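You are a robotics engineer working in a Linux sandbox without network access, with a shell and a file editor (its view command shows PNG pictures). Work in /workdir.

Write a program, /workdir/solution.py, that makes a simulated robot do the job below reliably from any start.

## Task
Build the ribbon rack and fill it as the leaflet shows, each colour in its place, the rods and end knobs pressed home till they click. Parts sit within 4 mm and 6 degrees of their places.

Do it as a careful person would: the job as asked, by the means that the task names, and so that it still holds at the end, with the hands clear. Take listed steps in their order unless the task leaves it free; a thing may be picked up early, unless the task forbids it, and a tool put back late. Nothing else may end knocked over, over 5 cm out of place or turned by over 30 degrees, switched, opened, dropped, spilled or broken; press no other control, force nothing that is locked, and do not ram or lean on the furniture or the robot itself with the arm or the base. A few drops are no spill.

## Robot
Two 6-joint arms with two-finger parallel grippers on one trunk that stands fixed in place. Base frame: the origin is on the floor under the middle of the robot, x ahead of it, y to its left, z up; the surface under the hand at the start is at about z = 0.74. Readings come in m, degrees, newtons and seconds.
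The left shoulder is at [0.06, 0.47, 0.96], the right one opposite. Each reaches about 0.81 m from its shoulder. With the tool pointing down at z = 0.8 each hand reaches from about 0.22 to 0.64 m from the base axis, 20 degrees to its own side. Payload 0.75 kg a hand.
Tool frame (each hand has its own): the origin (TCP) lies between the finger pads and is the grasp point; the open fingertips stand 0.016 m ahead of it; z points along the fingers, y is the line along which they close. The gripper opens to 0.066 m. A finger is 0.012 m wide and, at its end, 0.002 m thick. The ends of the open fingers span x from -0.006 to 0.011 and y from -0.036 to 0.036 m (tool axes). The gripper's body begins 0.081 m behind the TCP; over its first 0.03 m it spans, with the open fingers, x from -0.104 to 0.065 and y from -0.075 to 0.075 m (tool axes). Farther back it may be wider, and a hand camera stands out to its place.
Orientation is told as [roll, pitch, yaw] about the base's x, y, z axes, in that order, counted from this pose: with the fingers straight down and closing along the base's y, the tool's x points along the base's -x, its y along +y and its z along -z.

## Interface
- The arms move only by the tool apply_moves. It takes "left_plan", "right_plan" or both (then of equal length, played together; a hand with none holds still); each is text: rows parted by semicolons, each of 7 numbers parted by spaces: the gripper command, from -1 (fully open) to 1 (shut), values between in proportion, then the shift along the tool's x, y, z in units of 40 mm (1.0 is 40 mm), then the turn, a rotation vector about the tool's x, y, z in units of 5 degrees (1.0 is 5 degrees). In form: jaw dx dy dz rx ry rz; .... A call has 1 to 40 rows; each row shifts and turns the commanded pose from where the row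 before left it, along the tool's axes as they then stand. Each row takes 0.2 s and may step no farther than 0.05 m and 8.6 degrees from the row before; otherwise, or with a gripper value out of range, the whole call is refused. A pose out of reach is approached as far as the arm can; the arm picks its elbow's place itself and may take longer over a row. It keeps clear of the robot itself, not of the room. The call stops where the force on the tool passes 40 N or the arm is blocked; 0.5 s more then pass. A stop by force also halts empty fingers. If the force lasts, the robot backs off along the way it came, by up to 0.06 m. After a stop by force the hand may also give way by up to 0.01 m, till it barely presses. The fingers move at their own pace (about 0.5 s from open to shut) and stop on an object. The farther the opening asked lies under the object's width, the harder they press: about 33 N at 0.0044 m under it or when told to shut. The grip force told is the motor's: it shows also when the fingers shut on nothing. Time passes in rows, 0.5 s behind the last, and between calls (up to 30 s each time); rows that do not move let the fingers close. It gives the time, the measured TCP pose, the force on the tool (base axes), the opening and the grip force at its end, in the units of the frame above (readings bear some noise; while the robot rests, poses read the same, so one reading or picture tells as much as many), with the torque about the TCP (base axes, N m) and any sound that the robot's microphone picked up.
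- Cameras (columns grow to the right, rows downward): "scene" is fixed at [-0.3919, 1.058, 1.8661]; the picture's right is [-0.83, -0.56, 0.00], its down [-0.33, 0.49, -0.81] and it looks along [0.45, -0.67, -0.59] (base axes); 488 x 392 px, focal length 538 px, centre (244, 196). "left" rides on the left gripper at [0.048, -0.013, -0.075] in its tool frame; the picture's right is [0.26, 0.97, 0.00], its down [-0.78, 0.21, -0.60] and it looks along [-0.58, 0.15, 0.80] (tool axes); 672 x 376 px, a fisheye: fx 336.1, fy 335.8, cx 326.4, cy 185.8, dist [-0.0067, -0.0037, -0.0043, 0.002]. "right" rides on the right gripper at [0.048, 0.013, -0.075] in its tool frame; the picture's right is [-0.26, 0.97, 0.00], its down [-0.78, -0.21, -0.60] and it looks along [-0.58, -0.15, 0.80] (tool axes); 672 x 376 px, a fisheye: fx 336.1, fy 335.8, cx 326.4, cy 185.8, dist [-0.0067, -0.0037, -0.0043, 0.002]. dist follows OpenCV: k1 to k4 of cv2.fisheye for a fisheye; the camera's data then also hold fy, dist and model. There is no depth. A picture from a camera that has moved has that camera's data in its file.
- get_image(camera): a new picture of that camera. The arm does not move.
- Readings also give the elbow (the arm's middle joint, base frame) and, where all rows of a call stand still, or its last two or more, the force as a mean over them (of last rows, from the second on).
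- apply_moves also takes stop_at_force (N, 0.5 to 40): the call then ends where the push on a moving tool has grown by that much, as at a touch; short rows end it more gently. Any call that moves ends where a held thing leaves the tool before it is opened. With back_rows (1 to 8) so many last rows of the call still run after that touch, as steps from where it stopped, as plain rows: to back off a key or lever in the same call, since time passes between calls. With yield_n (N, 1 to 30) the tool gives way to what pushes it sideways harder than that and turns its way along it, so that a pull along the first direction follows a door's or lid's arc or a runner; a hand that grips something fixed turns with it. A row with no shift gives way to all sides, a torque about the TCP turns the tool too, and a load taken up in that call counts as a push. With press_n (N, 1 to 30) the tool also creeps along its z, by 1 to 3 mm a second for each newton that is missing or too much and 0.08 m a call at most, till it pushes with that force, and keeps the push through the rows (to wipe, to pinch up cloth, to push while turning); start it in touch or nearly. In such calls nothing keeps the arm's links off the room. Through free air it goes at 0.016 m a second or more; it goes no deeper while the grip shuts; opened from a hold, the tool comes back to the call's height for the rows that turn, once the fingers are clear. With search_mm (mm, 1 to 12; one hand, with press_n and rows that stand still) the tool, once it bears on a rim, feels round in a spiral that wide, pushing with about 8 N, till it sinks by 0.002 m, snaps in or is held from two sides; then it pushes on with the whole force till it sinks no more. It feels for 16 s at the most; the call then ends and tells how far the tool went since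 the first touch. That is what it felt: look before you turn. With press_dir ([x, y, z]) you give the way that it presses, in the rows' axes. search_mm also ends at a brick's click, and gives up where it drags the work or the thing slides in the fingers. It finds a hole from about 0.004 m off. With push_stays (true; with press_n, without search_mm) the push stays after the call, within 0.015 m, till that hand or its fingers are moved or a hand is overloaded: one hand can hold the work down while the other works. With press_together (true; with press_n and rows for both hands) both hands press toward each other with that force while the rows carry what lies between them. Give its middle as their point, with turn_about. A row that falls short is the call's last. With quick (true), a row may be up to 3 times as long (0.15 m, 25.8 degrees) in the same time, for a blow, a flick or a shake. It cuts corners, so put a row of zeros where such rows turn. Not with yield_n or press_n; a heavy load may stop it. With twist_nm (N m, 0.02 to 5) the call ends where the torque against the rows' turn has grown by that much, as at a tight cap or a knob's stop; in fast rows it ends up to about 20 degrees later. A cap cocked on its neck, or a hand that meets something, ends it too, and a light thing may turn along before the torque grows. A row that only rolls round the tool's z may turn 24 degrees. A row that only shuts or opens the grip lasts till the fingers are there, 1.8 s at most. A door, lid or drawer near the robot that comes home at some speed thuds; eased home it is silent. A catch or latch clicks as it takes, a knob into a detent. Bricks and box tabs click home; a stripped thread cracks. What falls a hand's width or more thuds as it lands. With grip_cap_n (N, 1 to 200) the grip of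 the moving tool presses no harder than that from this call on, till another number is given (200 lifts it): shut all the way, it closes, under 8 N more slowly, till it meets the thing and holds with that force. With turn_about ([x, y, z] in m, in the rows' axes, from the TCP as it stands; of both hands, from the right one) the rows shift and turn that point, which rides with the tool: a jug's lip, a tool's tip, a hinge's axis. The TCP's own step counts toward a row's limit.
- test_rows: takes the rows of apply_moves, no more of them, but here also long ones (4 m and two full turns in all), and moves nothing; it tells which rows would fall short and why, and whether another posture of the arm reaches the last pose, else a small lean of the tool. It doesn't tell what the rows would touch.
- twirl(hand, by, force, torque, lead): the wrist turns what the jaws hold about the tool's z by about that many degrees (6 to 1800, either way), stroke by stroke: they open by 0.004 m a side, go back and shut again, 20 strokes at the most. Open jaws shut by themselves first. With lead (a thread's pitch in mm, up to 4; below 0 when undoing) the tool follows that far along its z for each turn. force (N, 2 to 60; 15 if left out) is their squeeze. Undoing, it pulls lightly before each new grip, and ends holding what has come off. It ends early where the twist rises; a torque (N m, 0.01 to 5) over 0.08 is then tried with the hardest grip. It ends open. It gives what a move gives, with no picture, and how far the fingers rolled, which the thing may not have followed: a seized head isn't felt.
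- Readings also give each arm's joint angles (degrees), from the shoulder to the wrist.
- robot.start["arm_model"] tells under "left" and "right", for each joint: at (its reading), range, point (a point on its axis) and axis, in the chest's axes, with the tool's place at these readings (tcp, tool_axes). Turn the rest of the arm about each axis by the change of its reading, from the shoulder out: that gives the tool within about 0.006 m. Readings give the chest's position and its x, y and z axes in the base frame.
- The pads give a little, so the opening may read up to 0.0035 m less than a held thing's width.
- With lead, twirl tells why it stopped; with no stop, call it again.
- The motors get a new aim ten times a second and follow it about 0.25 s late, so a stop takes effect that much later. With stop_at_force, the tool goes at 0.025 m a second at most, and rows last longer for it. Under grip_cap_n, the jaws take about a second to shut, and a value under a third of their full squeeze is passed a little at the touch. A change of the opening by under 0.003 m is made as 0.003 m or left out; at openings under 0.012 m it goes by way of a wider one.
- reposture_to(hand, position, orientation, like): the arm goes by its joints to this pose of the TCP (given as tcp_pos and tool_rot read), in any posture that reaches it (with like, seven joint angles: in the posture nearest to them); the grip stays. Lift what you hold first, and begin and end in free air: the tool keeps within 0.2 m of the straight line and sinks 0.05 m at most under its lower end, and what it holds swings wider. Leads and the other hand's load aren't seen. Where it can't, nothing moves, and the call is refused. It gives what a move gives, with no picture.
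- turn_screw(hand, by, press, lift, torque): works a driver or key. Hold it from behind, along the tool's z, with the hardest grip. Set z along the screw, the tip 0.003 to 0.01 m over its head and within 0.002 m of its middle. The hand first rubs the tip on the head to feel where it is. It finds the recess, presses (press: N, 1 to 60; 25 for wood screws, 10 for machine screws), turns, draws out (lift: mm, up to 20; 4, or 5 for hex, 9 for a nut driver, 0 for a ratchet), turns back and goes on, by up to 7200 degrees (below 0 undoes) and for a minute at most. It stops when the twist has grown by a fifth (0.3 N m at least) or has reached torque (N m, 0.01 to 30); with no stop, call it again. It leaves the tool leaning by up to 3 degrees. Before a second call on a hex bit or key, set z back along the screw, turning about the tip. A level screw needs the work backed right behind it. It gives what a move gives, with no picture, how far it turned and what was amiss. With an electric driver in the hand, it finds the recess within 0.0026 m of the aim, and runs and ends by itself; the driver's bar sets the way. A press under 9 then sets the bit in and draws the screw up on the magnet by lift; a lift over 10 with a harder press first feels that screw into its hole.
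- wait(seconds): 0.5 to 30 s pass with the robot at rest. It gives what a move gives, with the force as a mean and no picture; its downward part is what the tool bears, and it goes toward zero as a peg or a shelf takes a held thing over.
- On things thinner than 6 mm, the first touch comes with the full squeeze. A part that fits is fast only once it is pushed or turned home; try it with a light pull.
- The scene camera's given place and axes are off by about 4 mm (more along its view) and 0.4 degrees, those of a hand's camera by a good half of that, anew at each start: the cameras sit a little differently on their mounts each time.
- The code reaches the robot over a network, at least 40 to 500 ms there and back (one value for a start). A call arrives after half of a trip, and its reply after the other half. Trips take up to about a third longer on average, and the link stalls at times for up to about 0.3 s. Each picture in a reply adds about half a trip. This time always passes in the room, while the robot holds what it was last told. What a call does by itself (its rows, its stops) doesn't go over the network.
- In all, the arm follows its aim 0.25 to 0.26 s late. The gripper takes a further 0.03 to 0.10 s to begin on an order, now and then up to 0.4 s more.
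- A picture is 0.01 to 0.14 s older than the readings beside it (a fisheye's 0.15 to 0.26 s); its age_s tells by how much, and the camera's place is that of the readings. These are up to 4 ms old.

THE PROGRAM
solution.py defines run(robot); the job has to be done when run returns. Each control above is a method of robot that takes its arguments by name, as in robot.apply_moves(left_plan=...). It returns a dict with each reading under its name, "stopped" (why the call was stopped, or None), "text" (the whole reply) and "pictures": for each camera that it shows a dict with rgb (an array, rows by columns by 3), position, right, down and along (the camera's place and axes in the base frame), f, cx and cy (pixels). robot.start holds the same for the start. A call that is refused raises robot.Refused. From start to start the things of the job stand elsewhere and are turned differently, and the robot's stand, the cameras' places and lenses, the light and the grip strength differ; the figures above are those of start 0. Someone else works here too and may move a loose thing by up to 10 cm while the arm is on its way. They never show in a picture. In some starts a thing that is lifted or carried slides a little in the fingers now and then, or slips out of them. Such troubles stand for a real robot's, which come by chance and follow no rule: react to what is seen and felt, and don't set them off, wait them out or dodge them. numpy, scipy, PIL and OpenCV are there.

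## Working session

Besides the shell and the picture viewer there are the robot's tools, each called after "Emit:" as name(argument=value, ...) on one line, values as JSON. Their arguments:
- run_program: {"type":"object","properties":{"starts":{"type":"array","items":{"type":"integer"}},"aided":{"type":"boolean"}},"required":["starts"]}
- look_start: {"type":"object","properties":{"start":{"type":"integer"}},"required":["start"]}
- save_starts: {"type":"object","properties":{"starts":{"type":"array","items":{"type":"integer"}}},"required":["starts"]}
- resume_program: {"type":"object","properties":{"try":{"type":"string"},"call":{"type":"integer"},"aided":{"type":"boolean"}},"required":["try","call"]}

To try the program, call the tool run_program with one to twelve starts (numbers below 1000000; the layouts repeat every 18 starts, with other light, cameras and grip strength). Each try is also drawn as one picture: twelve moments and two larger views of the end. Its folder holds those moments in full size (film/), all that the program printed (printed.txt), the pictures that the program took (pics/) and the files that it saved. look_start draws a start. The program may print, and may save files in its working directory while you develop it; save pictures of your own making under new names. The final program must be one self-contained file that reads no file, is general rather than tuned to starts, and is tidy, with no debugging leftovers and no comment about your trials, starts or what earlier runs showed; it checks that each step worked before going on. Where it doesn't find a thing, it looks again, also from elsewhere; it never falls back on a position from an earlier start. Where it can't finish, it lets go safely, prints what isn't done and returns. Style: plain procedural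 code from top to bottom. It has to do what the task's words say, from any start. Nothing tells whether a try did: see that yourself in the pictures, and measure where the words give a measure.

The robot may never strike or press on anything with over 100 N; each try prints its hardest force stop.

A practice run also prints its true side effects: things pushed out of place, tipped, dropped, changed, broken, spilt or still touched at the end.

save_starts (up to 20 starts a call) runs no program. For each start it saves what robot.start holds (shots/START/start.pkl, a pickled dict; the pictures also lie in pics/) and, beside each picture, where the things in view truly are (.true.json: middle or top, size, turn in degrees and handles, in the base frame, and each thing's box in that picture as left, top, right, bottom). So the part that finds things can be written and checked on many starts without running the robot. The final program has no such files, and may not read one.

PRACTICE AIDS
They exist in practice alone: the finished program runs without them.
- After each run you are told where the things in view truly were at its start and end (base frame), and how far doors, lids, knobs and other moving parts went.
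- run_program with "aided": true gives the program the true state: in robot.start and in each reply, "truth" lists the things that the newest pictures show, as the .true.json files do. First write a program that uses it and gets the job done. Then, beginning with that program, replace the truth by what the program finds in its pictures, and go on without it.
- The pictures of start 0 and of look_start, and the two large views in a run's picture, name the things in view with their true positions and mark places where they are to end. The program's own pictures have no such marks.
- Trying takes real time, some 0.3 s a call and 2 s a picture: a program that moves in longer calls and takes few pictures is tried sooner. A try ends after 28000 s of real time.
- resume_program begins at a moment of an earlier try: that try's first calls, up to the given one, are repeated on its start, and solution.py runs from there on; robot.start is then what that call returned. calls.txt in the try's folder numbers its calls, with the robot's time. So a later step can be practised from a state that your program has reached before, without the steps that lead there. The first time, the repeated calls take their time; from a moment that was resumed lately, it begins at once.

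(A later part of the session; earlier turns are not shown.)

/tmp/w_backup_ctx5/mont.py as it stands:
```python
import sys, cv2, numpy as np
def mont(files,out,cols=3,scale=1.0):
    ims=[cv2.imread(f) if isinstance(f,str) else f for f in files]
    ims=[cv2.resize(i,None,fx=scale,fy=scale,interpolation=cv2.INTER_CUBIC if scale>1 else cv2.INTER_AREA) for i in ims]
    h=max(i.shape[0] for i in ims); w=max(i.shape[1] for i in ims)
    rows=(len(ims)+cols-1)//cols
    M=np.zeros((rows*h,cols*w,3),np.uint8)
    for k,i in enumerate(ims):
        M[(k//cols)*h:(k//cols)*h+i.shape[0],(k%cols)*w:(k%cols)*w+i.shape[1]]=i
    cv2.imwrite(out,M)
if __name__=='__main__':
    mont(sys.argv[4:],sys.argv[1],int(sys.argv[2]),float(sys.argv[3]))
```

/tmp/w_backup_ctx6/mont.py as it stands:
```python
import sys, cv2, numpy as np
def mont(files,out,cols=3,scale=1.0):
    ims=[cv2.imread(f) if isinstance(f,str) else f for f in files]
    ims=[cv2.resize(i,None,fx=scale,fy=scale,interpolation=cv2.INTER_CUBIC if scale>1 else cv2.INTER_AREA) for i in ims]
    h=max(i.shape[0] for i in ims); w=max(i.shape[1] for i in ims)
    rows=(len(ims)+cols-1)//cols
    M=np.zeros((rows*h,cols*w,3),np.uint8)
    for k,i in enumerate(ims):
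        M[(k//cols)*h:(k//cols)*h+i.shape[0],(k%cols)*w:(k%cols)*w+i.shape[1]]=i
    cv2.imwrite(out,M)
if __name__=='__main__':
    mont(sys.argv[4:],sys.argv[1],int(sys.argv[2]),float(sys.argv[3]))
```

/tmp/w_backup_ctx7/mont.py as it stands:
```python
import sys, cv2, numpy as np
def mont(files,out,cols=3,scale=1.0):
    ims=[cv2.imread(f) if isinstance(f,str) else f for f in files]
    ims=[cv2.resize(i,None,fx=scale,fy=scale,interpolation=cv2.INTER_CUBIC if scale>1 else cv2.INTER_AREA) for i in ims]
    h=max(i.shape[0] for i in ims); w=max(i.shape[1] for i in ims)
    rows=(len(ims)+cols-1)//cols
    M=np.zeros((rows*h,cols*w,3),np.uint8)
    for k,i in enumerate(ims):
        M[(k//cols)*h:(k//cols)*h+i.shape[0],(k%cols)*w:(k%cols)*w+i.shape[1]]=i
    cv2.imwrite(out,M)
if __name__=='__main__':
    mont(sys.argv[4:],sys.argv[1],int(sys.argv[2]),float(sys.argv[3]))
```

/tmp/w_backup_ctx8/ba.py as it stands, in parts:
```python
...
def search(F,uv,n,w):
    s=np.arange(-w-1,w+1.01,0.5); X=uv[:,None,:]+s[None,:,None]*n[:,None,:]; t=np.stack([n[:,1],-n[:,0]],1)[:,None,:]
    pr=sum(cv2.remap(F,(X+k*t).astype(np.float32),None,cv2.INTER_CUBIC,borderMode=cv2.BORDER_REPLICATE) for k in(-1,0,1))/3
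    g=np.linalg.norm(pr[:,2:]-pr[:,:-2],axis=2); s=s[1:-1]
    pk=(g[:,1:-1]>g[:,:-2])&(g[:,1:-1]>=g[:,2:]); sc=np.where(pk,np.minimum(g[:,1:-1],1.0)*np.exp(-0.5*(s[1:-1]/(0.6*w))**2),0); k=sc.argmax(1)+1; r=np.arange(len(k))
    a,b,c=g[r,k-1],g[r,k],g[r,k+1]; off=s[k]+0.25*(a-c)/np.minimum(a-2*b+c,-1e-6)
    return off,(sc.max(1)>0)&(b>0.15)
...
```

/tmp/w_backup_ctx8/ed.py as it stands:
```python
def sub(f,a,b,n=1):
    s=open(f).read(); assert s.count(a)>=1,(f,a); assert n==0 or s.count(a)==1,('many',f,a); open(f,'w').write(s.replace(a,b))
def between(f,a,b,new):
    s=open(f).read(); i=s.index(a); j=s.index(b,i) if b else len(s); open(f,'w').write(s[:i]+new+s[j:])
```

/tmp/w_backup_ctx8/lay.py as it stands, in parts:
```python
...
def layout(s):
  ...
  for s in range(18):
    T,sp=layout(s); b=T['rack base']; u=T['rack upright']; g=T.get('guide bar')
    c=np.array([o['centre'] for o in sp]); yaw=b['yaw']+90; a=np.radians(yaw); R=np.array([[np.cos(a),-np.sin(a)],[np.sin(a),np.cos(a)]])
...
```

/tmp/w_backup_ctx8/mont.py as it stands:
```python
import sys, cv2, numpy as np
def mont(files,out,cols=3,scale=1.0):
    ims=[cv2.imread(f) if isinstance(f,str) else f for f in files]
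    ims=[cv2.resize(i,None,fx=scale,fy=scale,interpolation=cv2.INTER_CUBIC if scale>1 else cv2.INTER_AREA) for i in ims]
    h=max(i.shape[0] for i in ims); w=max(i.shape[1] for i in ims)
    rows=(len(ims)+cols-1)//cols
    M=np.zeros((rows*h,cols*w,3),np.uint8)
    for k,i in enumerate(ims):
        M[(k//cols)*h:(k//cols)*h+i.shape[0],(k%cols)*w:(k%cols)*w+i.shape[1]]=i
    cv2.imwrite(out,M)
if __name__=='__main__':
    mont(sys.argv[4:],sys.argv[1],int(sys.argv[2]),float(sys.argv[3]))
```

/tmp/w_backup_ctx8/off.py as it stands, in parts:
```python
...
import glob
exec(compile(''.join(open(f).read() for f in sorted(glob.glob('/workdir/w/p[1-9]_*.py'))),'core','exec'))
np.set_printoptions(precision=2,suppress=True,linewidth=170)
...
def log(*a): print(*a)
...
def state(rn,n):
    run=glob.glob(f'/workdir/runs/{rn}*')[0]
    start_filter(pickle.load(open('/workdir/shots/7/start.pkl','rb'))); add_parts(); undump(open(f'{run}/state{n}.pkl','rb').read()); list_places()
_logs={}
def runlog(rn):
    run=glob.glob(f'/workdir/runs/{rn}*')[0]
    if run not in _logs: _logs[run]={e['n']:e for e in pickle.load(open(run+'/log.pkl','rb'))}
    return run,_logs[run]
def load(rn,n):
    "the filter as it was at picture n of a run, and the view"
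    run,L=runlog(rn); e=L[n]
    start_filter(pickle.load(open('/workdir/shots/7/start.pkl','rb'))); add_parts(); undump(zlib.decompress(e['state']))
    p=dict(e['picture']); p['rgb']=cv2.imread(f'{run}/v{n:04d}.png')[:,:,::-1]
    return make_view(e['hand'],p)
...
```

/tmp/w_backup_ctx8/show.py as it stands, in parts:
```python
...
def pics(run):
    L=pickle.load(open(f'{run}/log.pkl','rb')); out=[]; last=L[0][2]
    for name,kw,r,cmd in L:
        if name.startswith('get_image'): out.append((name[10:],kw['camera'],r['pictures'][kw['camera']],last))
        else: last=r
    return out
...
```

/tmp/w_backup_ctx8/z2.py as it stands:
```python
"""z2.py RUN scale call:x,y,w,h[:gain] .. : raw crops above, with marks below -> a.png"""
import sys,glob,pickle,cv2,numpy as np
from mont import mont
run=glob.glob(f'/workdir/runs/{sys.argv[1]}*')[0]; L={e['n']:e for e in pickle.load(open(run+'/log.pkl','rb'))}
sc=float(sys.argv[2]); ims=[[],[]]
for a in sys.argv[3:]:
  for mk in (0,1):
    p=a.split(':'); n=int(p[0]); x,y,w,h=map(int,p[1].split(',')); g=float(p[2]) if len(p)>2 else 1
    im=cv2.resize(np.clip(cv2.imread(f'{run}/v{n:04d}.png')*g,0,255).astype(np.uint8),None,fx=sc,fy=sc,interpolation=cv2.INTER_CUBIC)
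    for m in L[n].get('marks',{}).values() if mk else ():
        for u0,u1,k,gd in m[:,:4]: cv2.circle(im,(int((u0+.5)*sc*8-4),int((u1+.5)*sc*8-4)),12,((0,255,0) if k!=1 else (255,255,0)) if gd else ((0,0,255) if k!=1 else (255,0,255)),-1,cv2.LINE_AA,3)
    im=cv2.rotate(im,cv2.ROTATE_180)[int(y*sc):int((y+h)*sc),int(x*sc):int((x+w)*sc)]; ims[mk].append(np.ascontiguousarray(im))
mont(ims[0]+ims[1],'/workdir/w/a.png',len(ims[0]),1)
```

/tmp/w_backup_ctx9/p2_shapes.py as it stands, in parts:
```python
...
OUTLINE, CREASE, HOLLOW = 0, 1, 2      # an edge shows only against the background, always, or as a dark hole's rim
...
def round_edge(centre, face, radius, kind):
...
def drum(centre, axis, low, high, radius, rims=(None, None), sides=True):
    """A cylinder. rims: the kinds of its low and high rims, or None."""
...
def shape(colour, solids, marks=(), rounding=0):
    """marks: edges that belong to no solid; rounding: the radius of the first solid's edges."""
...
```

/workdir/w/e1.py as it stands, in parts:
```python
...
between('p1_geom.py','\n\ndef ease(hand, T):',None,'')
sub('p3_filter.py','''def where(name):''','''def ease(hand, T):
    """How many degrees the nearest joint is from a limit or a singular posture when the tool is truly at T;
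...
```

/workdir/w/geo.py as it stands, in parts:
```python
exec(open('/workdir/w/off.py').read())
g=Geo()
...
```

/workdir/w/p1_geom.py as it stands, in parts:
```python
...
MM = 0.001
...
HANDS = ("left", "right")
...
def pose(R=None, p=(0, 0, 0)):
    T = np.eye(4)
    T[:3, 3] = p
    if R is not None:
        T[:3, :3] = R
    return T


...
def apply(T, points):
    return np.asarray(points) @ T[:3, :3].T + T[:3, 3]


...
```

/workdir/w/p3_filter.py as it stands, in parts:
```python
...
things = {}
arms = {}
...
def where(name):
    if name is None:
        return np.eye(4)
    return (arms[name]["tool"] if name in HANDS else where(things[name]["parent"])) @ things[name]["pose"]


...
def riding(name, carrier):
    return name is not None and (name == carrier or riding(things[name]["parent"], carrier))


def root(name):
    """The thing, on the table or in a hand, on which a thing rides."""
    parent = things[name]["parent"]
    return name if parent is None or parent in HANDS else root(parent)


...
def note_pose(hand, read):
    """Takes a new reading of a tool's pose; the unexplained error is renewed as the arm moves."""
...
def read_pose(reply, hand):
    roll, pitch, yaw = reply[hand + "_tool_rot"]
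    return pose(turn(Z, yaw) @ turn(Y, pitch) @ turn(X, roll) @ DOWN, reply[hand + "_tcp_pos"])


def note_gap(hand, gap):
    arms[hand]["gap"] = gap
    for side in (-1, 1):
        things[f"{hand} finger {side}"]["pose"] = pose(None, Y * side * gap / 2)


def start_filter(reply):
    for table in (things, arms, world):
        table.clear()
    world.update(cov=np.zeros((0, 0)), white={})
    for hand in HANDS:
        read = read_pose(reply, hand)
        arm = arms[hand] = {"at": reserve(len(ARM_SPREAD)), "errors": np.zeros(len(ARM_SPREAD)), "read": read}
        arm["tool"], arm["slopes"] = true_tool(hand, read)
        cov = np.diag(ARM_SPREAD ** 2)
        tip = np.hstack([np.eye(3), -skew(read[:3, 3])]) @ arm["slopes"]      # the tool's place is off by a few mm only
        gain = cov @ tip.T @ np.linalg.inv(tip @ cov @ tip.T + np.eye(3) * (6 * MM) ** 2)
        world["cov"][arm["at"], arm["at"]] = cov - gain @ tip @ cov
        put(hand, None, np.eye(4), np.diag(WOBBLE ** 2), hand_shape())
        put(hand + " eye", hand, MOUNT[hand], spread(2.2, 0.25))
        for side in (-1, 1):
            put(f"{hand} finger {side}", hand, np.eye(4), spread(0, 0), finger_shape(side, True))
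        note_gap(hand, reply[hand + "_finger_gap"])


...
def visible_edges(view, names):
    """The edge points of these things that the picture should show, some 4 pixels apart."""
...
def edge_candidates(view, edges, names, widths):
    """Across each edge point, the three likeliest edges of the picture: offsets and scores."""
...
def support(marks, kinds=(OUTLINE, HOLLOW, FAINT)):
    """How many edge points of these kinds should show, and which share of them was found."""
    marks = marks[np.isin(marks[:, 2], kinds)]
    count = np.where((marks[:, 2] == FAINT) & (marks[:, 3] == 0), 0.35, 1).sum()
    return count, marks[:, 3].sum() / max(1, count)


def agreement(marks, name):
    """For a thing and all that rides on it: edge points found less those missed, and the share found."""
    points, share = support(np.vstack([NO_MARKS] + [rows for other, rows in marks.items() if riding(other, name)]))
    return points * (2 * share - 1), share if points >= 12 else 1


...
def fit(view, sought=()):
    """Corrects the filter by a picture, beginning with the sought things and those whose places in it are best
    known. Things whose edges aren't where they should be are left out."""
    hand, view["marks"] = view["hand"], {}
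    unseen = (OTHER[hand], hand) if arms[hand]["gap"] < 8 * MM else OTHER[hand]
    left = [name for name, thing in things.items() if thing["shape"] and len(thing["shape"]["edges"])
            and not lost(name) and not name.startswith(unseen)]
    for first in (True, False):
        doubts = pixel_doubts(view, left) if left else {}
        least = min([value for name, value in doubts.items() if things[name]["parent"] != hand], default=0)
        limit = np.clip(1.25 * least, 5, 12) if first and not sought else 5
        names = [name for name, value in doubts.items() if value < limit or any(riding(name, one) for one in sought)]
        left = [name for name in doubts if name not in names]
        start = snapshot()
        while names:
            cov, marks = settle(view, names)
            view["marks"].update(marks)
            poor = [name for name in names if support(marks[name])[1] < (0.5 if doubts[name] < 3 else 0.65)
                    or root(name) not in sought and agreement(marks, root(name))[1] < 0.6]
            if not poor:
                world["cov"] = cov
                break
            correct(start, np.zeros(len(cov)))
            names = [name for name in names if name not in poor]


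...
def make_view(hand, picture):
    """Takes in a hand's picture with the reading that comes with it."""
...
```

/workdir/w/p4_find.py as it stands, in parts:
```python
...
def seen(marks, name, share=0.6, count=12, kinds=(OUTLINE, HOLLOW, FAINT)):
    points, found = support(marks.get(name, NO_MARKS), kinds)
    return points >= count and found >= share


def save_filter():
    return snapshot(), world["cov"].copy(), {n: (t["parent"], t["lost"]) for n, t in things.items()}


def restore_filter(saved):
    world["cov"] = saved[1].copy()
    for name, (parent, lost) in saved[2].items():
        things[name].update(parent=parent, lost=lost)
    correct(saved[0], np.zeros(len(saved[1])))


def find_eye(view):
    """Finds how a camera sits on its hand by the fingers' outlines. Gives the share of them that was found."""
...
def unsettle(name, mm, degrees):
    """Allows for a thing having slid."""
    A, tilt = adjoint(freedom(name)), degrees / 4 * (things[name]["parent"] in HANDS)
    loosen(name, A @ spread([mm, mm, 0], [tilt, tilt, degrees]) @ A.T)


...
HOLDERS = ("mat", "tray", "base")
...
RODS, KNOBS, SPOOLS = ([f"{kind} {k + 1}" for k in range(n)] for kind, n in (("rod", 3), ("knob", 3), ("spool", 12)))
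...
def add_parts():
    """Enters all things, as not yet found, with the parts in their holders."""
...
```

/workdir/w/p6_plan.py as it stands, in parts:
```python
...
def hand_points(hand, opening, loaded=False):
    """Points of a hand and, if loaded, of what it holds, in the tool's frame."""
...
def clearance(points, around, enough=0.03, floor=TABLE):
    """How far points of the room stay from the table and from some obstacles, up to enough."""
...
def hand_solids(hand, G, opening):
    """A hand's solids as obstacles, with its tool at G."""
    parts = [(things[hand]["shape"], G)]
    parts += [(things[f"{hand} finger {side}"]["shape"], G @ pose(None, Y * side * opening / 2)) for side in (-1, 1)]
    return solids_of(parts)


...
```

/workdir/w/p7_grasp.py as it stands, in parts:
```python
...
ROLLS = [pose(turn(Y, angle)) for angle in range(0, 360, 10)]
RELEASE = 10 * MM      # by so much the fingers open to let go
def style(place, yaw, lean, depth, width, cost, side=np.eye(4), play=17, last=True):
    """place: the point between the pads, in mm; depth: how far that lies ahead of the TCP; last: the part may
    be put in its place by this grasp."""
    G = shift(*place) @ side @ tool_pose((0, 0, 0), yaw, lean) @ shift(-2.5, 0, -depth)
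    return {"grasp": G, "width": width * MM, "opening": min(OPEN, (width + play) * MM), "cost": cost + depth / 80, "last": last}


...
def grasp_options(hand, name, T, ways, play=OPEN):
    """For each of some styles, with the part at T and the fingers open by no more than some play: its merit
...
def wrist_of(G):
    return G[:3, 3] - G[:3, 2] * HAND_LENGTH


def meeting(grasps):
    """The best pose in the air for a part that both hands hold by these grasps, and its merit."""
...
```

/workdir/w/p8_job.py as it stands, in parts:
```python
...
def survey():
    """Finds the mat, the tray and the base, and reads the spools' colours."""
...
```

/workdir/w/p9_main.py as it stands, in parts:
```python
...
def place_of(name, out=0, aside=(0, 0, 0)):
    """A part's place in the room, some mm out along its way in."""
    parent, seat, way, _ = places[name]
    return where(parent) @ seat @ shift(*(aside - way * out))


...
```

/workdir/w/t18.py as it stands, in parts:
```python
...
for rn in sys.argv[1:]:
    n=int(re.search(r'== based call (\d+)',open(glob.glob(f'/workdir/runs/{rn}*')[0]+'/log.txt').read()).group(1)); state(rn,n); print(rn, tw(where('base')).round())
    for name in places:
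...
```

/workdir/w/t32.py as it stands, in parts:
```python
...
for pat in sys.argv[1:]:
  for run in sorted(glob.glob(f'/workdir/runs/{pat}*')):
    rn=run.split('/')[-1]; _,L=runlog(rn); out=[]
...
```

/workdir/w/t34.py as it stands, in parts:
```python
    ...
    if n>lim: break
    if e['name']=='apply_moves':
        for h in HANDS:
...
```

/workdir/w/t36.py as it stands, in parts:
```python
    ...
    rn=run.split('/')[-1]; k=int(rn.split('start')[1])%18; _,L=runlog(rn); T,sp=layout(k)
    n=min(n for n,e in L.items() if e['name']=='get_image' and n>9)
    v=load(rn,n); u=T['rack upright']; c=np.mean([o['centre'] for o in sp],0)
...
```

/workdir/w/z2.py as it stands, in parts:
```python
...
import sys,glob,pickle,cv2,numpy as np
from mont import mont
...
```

```bash
cp -r /workdir/w /tmp/w_backup_ctx10 2>/dev/null; cd /workdir/w; cat > t37.py <<'E'
"""replay of the survey's pictures: t37.py CONDITION_MM INFLATE_MM RUN.."""
import sys,re
src=open('/workdir/w/off.py').read().replace("exec(compile(''.join(open(f).read() for f in sorted(glob.glob('/workdir/w/p[1-9]_*.py'))),'core','exec'))",
 "exec(compile(''.join(open(f).read() for f in sorted(glob.glob('/workdir/w/p[1-9]_*.py'))).replace('np.eye(3) * (6 * MM) ** 2','np.eye(3) * (%s * MM) ** 2').replace('np.eye(3) * (5 * MM) ** 2','np.eye(3) * (%s * MM) ** 2'),'core','exec'))"%(sys.argv[1],sys.argv[2]))
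exec(src)
from lay import layout
class Done(Exception): pass
for pat in sys.argv[3:]:
 for run in sorted(glob.glob(f'/workdir/runs/{pat}*')):
  rn=run.split('/')[-1]; _,L=runlog(rn); pics=[n for n,e in L.items() if e['name']=='get_image']
  st=pickle.load(open('/workdir/shots/7/start.pkl','rb')); start_filter(st); add_parts()
  for a in arms.values(): a['sighted']=False
  end=int(re.search(r'== surveyed call (\d+)',open(run+'/log.txt').read()).group(1))
  def nextview(hand=None):
      n=pics.pop(0); e=L[n]
      if hand and e['hand']!=hand: raise Done(f'branch at {n}')
      m=max(k for k in L if k<n and L[k]['name']=='apply_moves')
      for h in HANDS: note_pose(h,read_pose(L[m]['reply'],h)); note_gap(h,L[m]['reply'][h+'_finger_gap'])
      p=dict(e['picture']); p['rgb']=cv2.imread(f'{run}/v{n:04d}.png')[:,:,::-1]; v=make_view(e['hand'],p); v['n']=n
      if not arms[e['hand']]['sighted']: arms[e['hand']]['sighted']=find_eye(v)>0.9
      return v
  snap=nextview; travel=lambda *a,**k:None; view_of=lambda *a,**k:nextview()
  _locate=globals().get('_locate',locate)
  def locate(name):
      if name=='bar': raise Done('')
      _locate(name)
  try: survey()
  except (Done,Trouble) as d: out=[str(d)]
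  while pics[0]<=end+5:
      v=nextview(); fit(v); out.append('/'.join('%.2f'%agreement(v['marks'],h)[1] if agreement(v['marks'],h)[1]<1 else '-' for h in HOLDERS))
  T,sp=layout(int(rn.split('start')[1])%18); rel=(where('upright')[:2,3]-where('tray')[:2,3])*1e3; tr=(np.array(T['rack upright']['centre'][:2])-np.mean([o['centre'] for o in sp],0)[:2])*1e3
  print(rn[-3:],'len err %.1f'%(np.linalg.norm(rel)-np.linalg.norm(tr)),*out,flush=True)
E
(python3 t37.py 6 5 028_start26[0126] 028_start255 > /tmp/o1 2>&1 &  python3 t37.py 11 0 028_start26[0126] 028_start255 > /tmp/o2 2>&1; wait); cat /tmp/o1; echo; cat /tmp/o2
```

```text
260 len err 1.2  0.87/-/0.96 0.88/-/0.77 0.95/-/0.96 0.90/-/0.89
261 len err 1.3  0.84/-/- 0.97/0.90/0.84 0.93/-/0.94 0.96/-/- 0.92/0.91/0.96 0.93/-/0.95 0.83/-/0.99
262 len err 0.9  0.88/-/0.97 0.85/0.91/0.97 0.84/-/0.94 0.81/-/0.95
266 len err 1.0  0.87/-/- 0.85/0.91/0.95 0.90/-/0.98 0.81/-/0.90
255 len err 1.6  0.84/-/0.92 0.86/0.90/0.94 0.95/-/0.72 0.94/0.93/0.98

260 len err 1.2  0.88/-/0.96 0.88/-/0.78 0.95/-/0.96 0.90/-/0.90
261 len err 1.1  0.99/0.72/0.56 0.93/-/0.53 0.96/-/0.41 0.91/0.77/0.82 0.94/-/0.50 0.69/-/0.66
262 len err 0.8  0.87/-/0.97 0.85/0.91/0.97 0.86/-/0.93 0.80/-/0.93
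266 len err 1.0  0.88/-/- 0.86/0.92/0.95 0.91/-/0.99 0.81/-/0.90
255 len err 1.4  0.83/-/0.94 0.85/0.90/0.93 0.94/-/0.86 0.93/0.93/0.98
```

```bash
cd /workdir/w; sed -i "s|^class Done(Exception): pass|class Done(Exception): pass\nif os.environ.get('V'):\n  _fit=fit\n  def fit(v,sought=()):\n    _fit(v,sought); print(' ',v['n'],v['hand'][0],sought,'base',tw(where('base'))[[0,1,5]].round(1),'mat',tw(where('mat'))[[0,1,5]].round(1),re.sub(r' ?(s\\\\d+\|\\\\w+f-?1):\\\\S+','',sup(v))[:150])|" t37.py; V=1 python3 t37.py 11 0 028_start261 | grep -v finger | cut -c1-230
```

```text
  2 l [] base [0. 0. 0.] mat [0. 0. 0.] 
  2 l ['mat'] base [0. 0. 0.] mat [460.1 355.5  -1.4]  mat:65/0.91 upright:119/0.96 rod1:43/0.99 rod2:39/1.00 rod3:36/0.99 knob1:16/0.94 knob2:16/1.00 knob3:6/1.00
  3 r [] base [0. 0. 0.] mat [460.1 355.5  -1.4] 
  3 r ['tray'] base [0. 0. 0.] mat [460.1 355.5  -1.4]  tray:111/0.99
  5 l ['mat'] base [0. 0. 0.] mat [460.2 355.7  -1.2]  mat:109/0.83 upright:102/0.99 rod1:43/0.93 rod2:38/0.87 rod3:35/0.89 knob1:16/0.94 knob2:20/0.70
  6 r ['tray'] base [0. 0. 0.] mat [460.2 355.7  -1.2]  tray:83/0.94
  8 l ['mat'] base [0. 0. 0.] mat [460.4 355.5  -1.6]  mat:57/0.74 upright:94/1.00 rod1:38/0.95 rod2:37/0.92 rod3:34/0.91 knob1:18/1.00 knob2:16/0.94 knob3:16/0.94
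  9 r ['tray'] base [0. 0. 0.] mat [460.4 355.5  -1.6]  tray:108/0.98
  11 r [] base [458.9 -46.    0. ] mat [460.4 355.5  -1.6]  tray:55/0.96
  11 r ['base'] base [480.1 -71.3   0.5] mat [459.3 354.6  -1.9]  tray:55/0.96 base:173/0.93 mat:24/0.67
  11 r ['base'] base [478.9 -71.   92. ] mat [460.4 355.5  -1.6]  tray:55/0.96 base:174/0.27
  11 r ['base'] base [ 480.1  -71.3 -179.5] mat [459.3 354.6  -1.9]  tray:55/0.96 base:184/0.74 mat:24/0.67
  11 r ['base'] base [478.9 -71.  -88. ] mat [460.4 355.5  -1.6]  tray:55/0.96 base:168/0.25
  13 r ['base'] base [480.1 -71.4   0.5] mat [459.1 354.2  -2. ]  tray:50/0.98 base:164/1.00 knob1:11/0.00 knob2:19/0.05 knob3:22/0.09
  15 r ['base'] base [480.1 -71.4   0.5] mat [459.2 354.4  -2. ]  mat:20/0.50 tray:54/0.94 base:161/0.92 rod1:14/0.00
  15 r ['base'] base [480.1 -71.4  88.5] mat [459.1 354.2  -2. ]  mat:20/0.45 tray:53/0.96 base:163/0.14 rod1:14/0.00
  15 r ['base'] base [ 481.1  -71.3 -179.5] mat [459.4 354.3  -2. ]  mat:20/0.45 tray:53/0.96 base:189/0.74 rod1:14/0.00
  15 r ['base'] base [480.1 -71.4 -91.5] mat [459.1 354.2  -2. ]  mat:20/0.40 tray:53/0.96 base:161/0.16 rod1:14/0.00
  17 l ['base'] base [480.2 -70.5   0.3] mat [460.2 353.7  -1.4]  mat:26/0.38 tray:33/0.70 base:187/0.39 rod1:38/0.97 rod2:25/0.96
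  17 l ['base'] base [465.1 -69.4  92.5] mat [459.9 354.2  -1.4]  mat:26/0.38 tray:10/0.50 base:174/0.48 rod1:38/0.95 rod2:26/1.00
  17 l ['base'] base [ 472.   -69.8 -177.5] mat [460.  350.5  -1.2]  mat:26/0.38 tray:34/0.74 base:153/0.82 rod1:38/0.95 rod2:26/1.00
  17 l ['base'] base [465.1 -69.4 -87.5] mat [459.9 354.2  -1.4]  mat:26/0.38 tray:10/0.50 base:175/0.51 rod1:38/0.95 rod2:26/1.00
  19 l ['base'] base [479.8 -69.2   0.5] mat [459.2 351.1  -1.8]  mat:69/0.94 base:86/0.97 upright:17/0.94 rod1:42/0.73 rod2:39/0.79 rod3:34/0.88 knob1:20/0.95 knob2:25/0.56 knob3:24/0.71
  19 l ['base'] base [473.  -73.8  91.4] mat [458.1 355.3  -2.2]  mat:69/0.94 base:49/0.96 upright:17/0.94 rod1:42/0.80 rod2:39/0.79 rod3:35/0.89 knob1:20/0.95 knob2:25/0.56 knob3:24/0.71
  19 l ['base'] base [ 466.4  -66.2 -178.4] mat [459.9 353.1  -1.9]  mat:69/0.94 base:53/0.94 upright:17/0.94 rod1:42/0.83 rod2:39/0.79 rod3:35/0.89 knob1:20/0.95 knob2:25/0.56 knob3:24/0.71
  19 l ['base'] base [468.1 -71.4 -87.5] mat [459.4 354.5  -2. ]  mat:69/0.94 base:76/0.64 upright:17/0.94 rod1:42/0.83 rod2:39/0.79 rod3:34/0.88 knob1:20/0.95 knob2:25/0.56 knob3:24/0.71
  21 l () base [479.9 -68.4   0.3] mat [460.7 350.9  -1.4]  mat:94/1.00 tray:19/0.95 base:227/0.56 rod2:7/1.00 rod1:52/0.96
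  23 l () base [479.9 -68.4   0.2] mat [460.9 350.8  -1.4]  mat:20/1.00 tray:6/1.00 base:162/0.53 upright:10/0.80 rod2:31/1.00 rod3:46/0.96 knob1:30/1.00 knob2:34/0.91 knob3:36/0.81
  25 l () base [479.9 -68.3   0.3] mat [460.7 350.8  -1.4]  mat:34/1.00 base:37/0.41 upright:88/0.98 rod1:44/0.89 rod2:39/0.95 rod3:34/0.94 knob1:20/0.95 knob2:19/1.00 knob3:20/1.00
  27 l () base [479.  -68.6   0.4] mat [462.3 350.4  -1.5]  mat:48/0.85 tray:28/0.93 base:157/0.82 rod1:41/0.95 rod2:70/0.91 rod3:66/0.96 knob1:28/1.00 knob2:30/0.70 knob3:13/1.00
  30 l () base [478.9 -68.6   0.4] mat [462.2 350.5  -1.5]  mat:25/0.88 base:136/0.50 upright:19/0.89 rod1:52/0.92 rod2:43/0.98 rod3:35/0.97
  32 l () base [478.5 -68.8   0.6] mat [462.9 350.5  -1.7]  base:143/0.66 upright:9/0.33 rod2:8/1.00 rod3:36/0.83 knob3:12/0.33
261 len err 1.1  0.99/0.72/0.56 0.93/-/0.53 0.96/-/0.41 0.91/0.77/0.82 0.94/-/0.50 0.69/-/0.66
```

```bash
cd /workdir/w; python3 z2.py 028_start261 4 11:150,50,170,140 17:0,240,200,136
```

```text
(no output)
```

View /workdir/w/a.png

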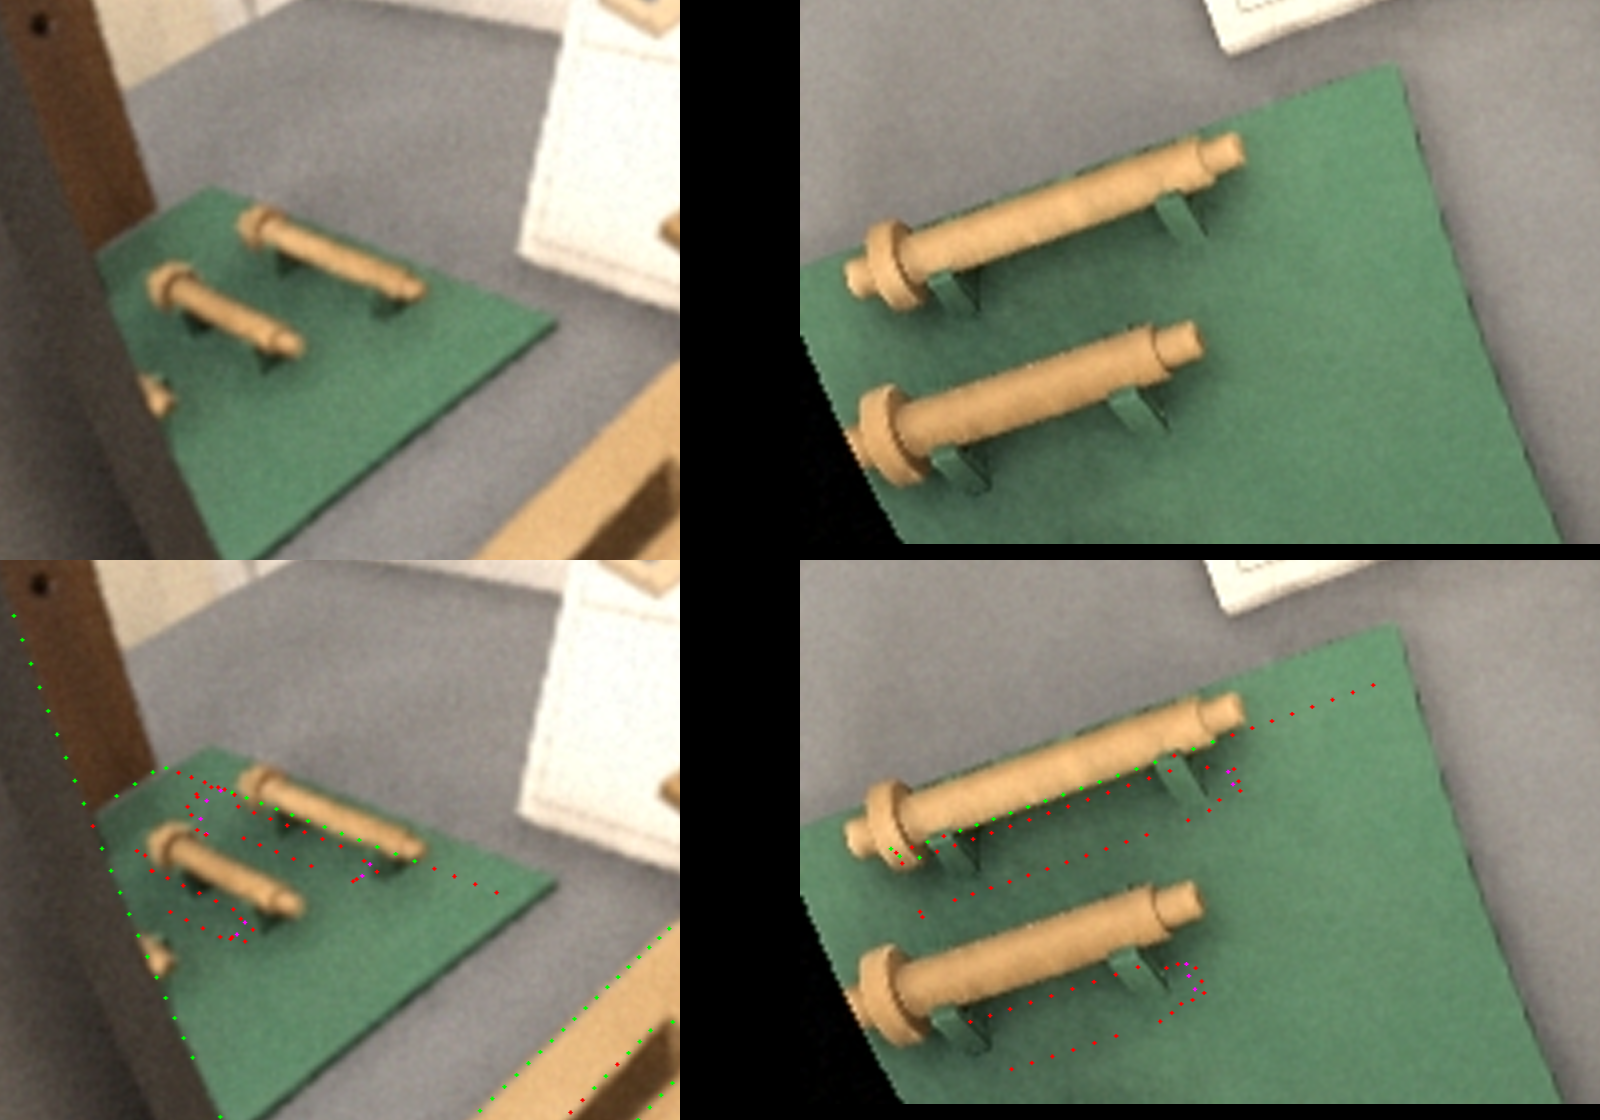

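```bash
cd /workdir/w; python3 - <<'E'
from ed import *
sub('p3_filter.py','''        names = [name for name, value in doubts.items() if value < limit or any(riding(name, one) for one in sought)]
''','''        roots = {root(name) for name, value in doubts.items() if value < limit}
        names = [name for name in doubts if root(name) in roots or any(riding(name, one) for one in sought)]
''')
sub('p3_filter.py','''    """Corrects the filter by a picture, beginning with the sought things and those whose places in it are best
    known. Things whose edges aren't where they should be are left out."""''','''    """Corrects the filter by a picture, beginning with the sought things and those whose places in it are best
    known, each with all that rides on it. Things whose edges aren't where they should be are left out."""''')
sub('p3_filter.py','np.eye(3) * (6 * MM) ** 2','np.eye(3) * (9 * MM) ** 2')
E
sed -i "s/np.eye(3) \* (6 \* MM) \*\* 2','np/np.eye(3) * (9 * MM) ** 2','np/" t37.py
cat > t38.py <<'E'
from off import *
views=[]
for rn in ('028_start252','028_start255','028_start258','028_start266'):
    run,L=runlog(rn)
    ns=[(n,e['names'][0]) for n,e in L.items() if e['name']=='get_image' and e.get('names') and e['names'][0] in KNOBS and seen(e['marks'],e['names'][0],0.7,25)]
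    views+=[(rn,n,k) for n,k in ns[:40:3]]
def knob(r0,r1,R,h):
    f=shape("walnut", [drum((0, 0, 0), Y, -h, h, R, (OUTLINE, OUTLINE))],[round_edge([0, h, 0], Y, 4.15, HOLLOW)], 0)
    f['edges'][:32,14]=r0*MM; f['edges'][32:64,14]=r1*MM; return f
opts=[(2.1,2.1,12.95,9),(0,2.1,12.95,9),(0,0,12.95,9),(2.1,0,12.95,9),(1,1,12.95,9),(3,3,12.95,9),(1,3,12.95,9),(2.1,2.1,12.7,9),(2.1,2.1,13.2,9),(2.1,2.1,12.95,9.4),(2.1,2.1,12.95,8.6)]
res=[]
for rn,n,k in views:
    v=load(rn,n); saved=save_filter(); row=[]
    for o in opts:
        restore_filter(saved); things[k]['shape']=knob(*o); unsettle(k,1.5,1.5); fit(v,[root(k)]); 
        e=visible_edges(v,[k]); off,sc=edge_candidates(v,e,[k],np.full(len(e['kind']),3.)); m=(sc[:,0]>0.15)&(e['kind']==0)
        row.append((support(v['marks'][k])[1],np.sqrt((off[m,0]**2).mean())))
    res.append((things[k]['parent'],np.array(row)))
for par in ('mat','left','right'):
    a=np.array([r for p,r in res if p==par]); print(par,len(a)); print(a.mean(0).T.round(2))
E
(python3 t38.py > /tmp/o1 2>&1 &  python3 t37.py 9 0 028_start26[0126] 028_start255 > /tmp/o2 2>&1; wait); cat /tmp/o1; echo; cat /tmp/o2
```

```text
mat 9
[[0.79 0.59 0.61 0.84 0.69 0.75 0.68 0.8  0.68 0.68 0.82]
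 [0.72 1.26 1.31 0.92 1.09 1.09 0.93 0.86 1.1  0.84 0.9 ]]
left 12
[[0.93 0.9  0.85 0.92 0.91 0.92 0.89 0.92 0.93 0.91 0.92]
 [0.64 0.76 1.01 0.73 0.78 0.74 0.71 0.76 0.65 0.73 0.68]]
right 4
[[0.95 0.96 0.95 0.95 0.96 0.93 0.96 0.94 0.97 0.95 0.97]
 [0.49 0.52 0.52 0.42 0.42 0.57 0.5  0.67 0.53 0.5  0.49]]

260 len err 1.2  0.88/-/0.96 0.89/-/0.78 0.95/-/0.96 0.90/-/0.89
261 len err 1.3  0.84/-/- 0.97/0.90/0.84 0.93/-/0.94 0.96/-/- 0.91/0.91/0.96 0.92/-/0.95 0.83/-/0.99
262 len err 0.7  0.86/-/0.97 0.85/0.91/0.97 0.85/-/0.93 0.79/-/0.93
266 len err 0.9  0.88/-/- 0.85/0.91/0.96 0.90/-/0.98 0.81/-/0.91
255 len err 1.5  0.83/-/0.92 0.85/0.90/0.93 0.95/-/0.85 0.94/0.93/0.98
```

```bash
cd /workdir/w; cat > t31.py <<'E'
from off import *
import sys,collections
state(sys.argv[1],int(sys.argv[2])); name='knob 2'
fin=[(y,l,d) for y,l,d in ((-1,35,13),(-1,50,14),(-3,50,12),(-4,35,12),(-2,62,13),(-3,62,11),(-2,72,12))]
F=[style((0,y,0),90,l,d,25.6,0) for y,l,d in fin]
for k in KNOBS: print(k,[round(float(w['merit']),2) for w in grasp_options('right',k,place_of(k),F,RELEASE)])
giv=[(-1,0,11),(3,0,11),(4,0,13),(3,10,12),(-1,20,12),(3,20,12),(3,35,13),(4,-20,12)]
up=pose(None,2*Z)
print(fin)
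for g in giv:
    a=style((0,g[0],0),-90,g[1],g[2],25.6,0) if g[1]>=0 else style((0,g[0],0),90,-g[1],g[2],25.6,0)
    around = hand_solids('left', up @ a["grasp"], a["width"] + 0.008)
    row=[]
    for b in F:
        points = hand_points('right', b["opening"]); best=(-9,)
        for k,S in enumerate(ROLLS):
            G=S@b['grasp']
            if G[:3, 2] @ a["grasp"][:3, 2] < -0.8 or np.linalg.norm(wrist_of(G) - wrist_of(a["grasp"])) < 0.19: continue
            clear = clearance(apply(up @ G, points), around)
            bodies = clearance(apply(up @ G, points[points[:, 2] < -0.04]), around, 0.05)
            w=min(1, clear / (5 * MM), (bodies - 0.01) / 0.03)
            room=meeting({'left': a["grasp"], 'right': G})[1] if w>0 else 0
            best=max(best,(round(w*min(room,1) if w>0 else w,2),k*10))
        row.append('%5.2f@%3d'%best)
    print(g,*row)
E
python3 t31.py 028_start252 464
```

```text
knob 1 [0.77, 0.7, 0.72, 0.78, 0.48, 0.49, 0.13]
knob 2 [0.78, 0.72, 0.73, 0.79, 0.66, 0.68, 0.48]
knob 3 [0.79, 0.72, 0.74, 0.8, 0.69, 0.7, 0.59]
[(-1, 35, 13), (-1, 50, 14), (-3, 50, 12), (-4, 35, 12), (-2, 62, 13), (-3, 62, 11), (-2, 72, 12)]
(-1, 0, 11) -0.62@200 -0.49@180 -0.59@180 -0.59@200 -0.14@280 -0.16@280  0.18@270
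(3, 0, 11) -0.53@200 -0.16@180 -0.16@180 -0.54@210  0.06@260 -0.02@270  0.29@260
(4, 0, 13) -0.45@200  0.07@180  0.07@180 -0.36@240  0.18@270  0.21@260  0.36@250
(3, 10, 12) -0.35@240  0.19@270  0.23@110 -0.07@240  0.63@100  0.57@110  0.81@100
(-1, 20, 12) -0.36@300  0.35@270  0.39@270 -0.07@240  0.73@270  0.70@270  0.94@ 90
(3, 20, 12) -0.06@280  0.56@100  0.57@100  0.19@260  0.86@270  0.83@270  1.00@ 90
(3, 35, 13)  0.45@260  0.89@290  0.90@290  0.50@270  0.97@300  0.86@ 70  0.69@ 80
(4, -20, 12) -0.57@180 -0.60@180 -0.63@180 -0.24@180 -0.64@180 -0.60@200 -0.25@270
```

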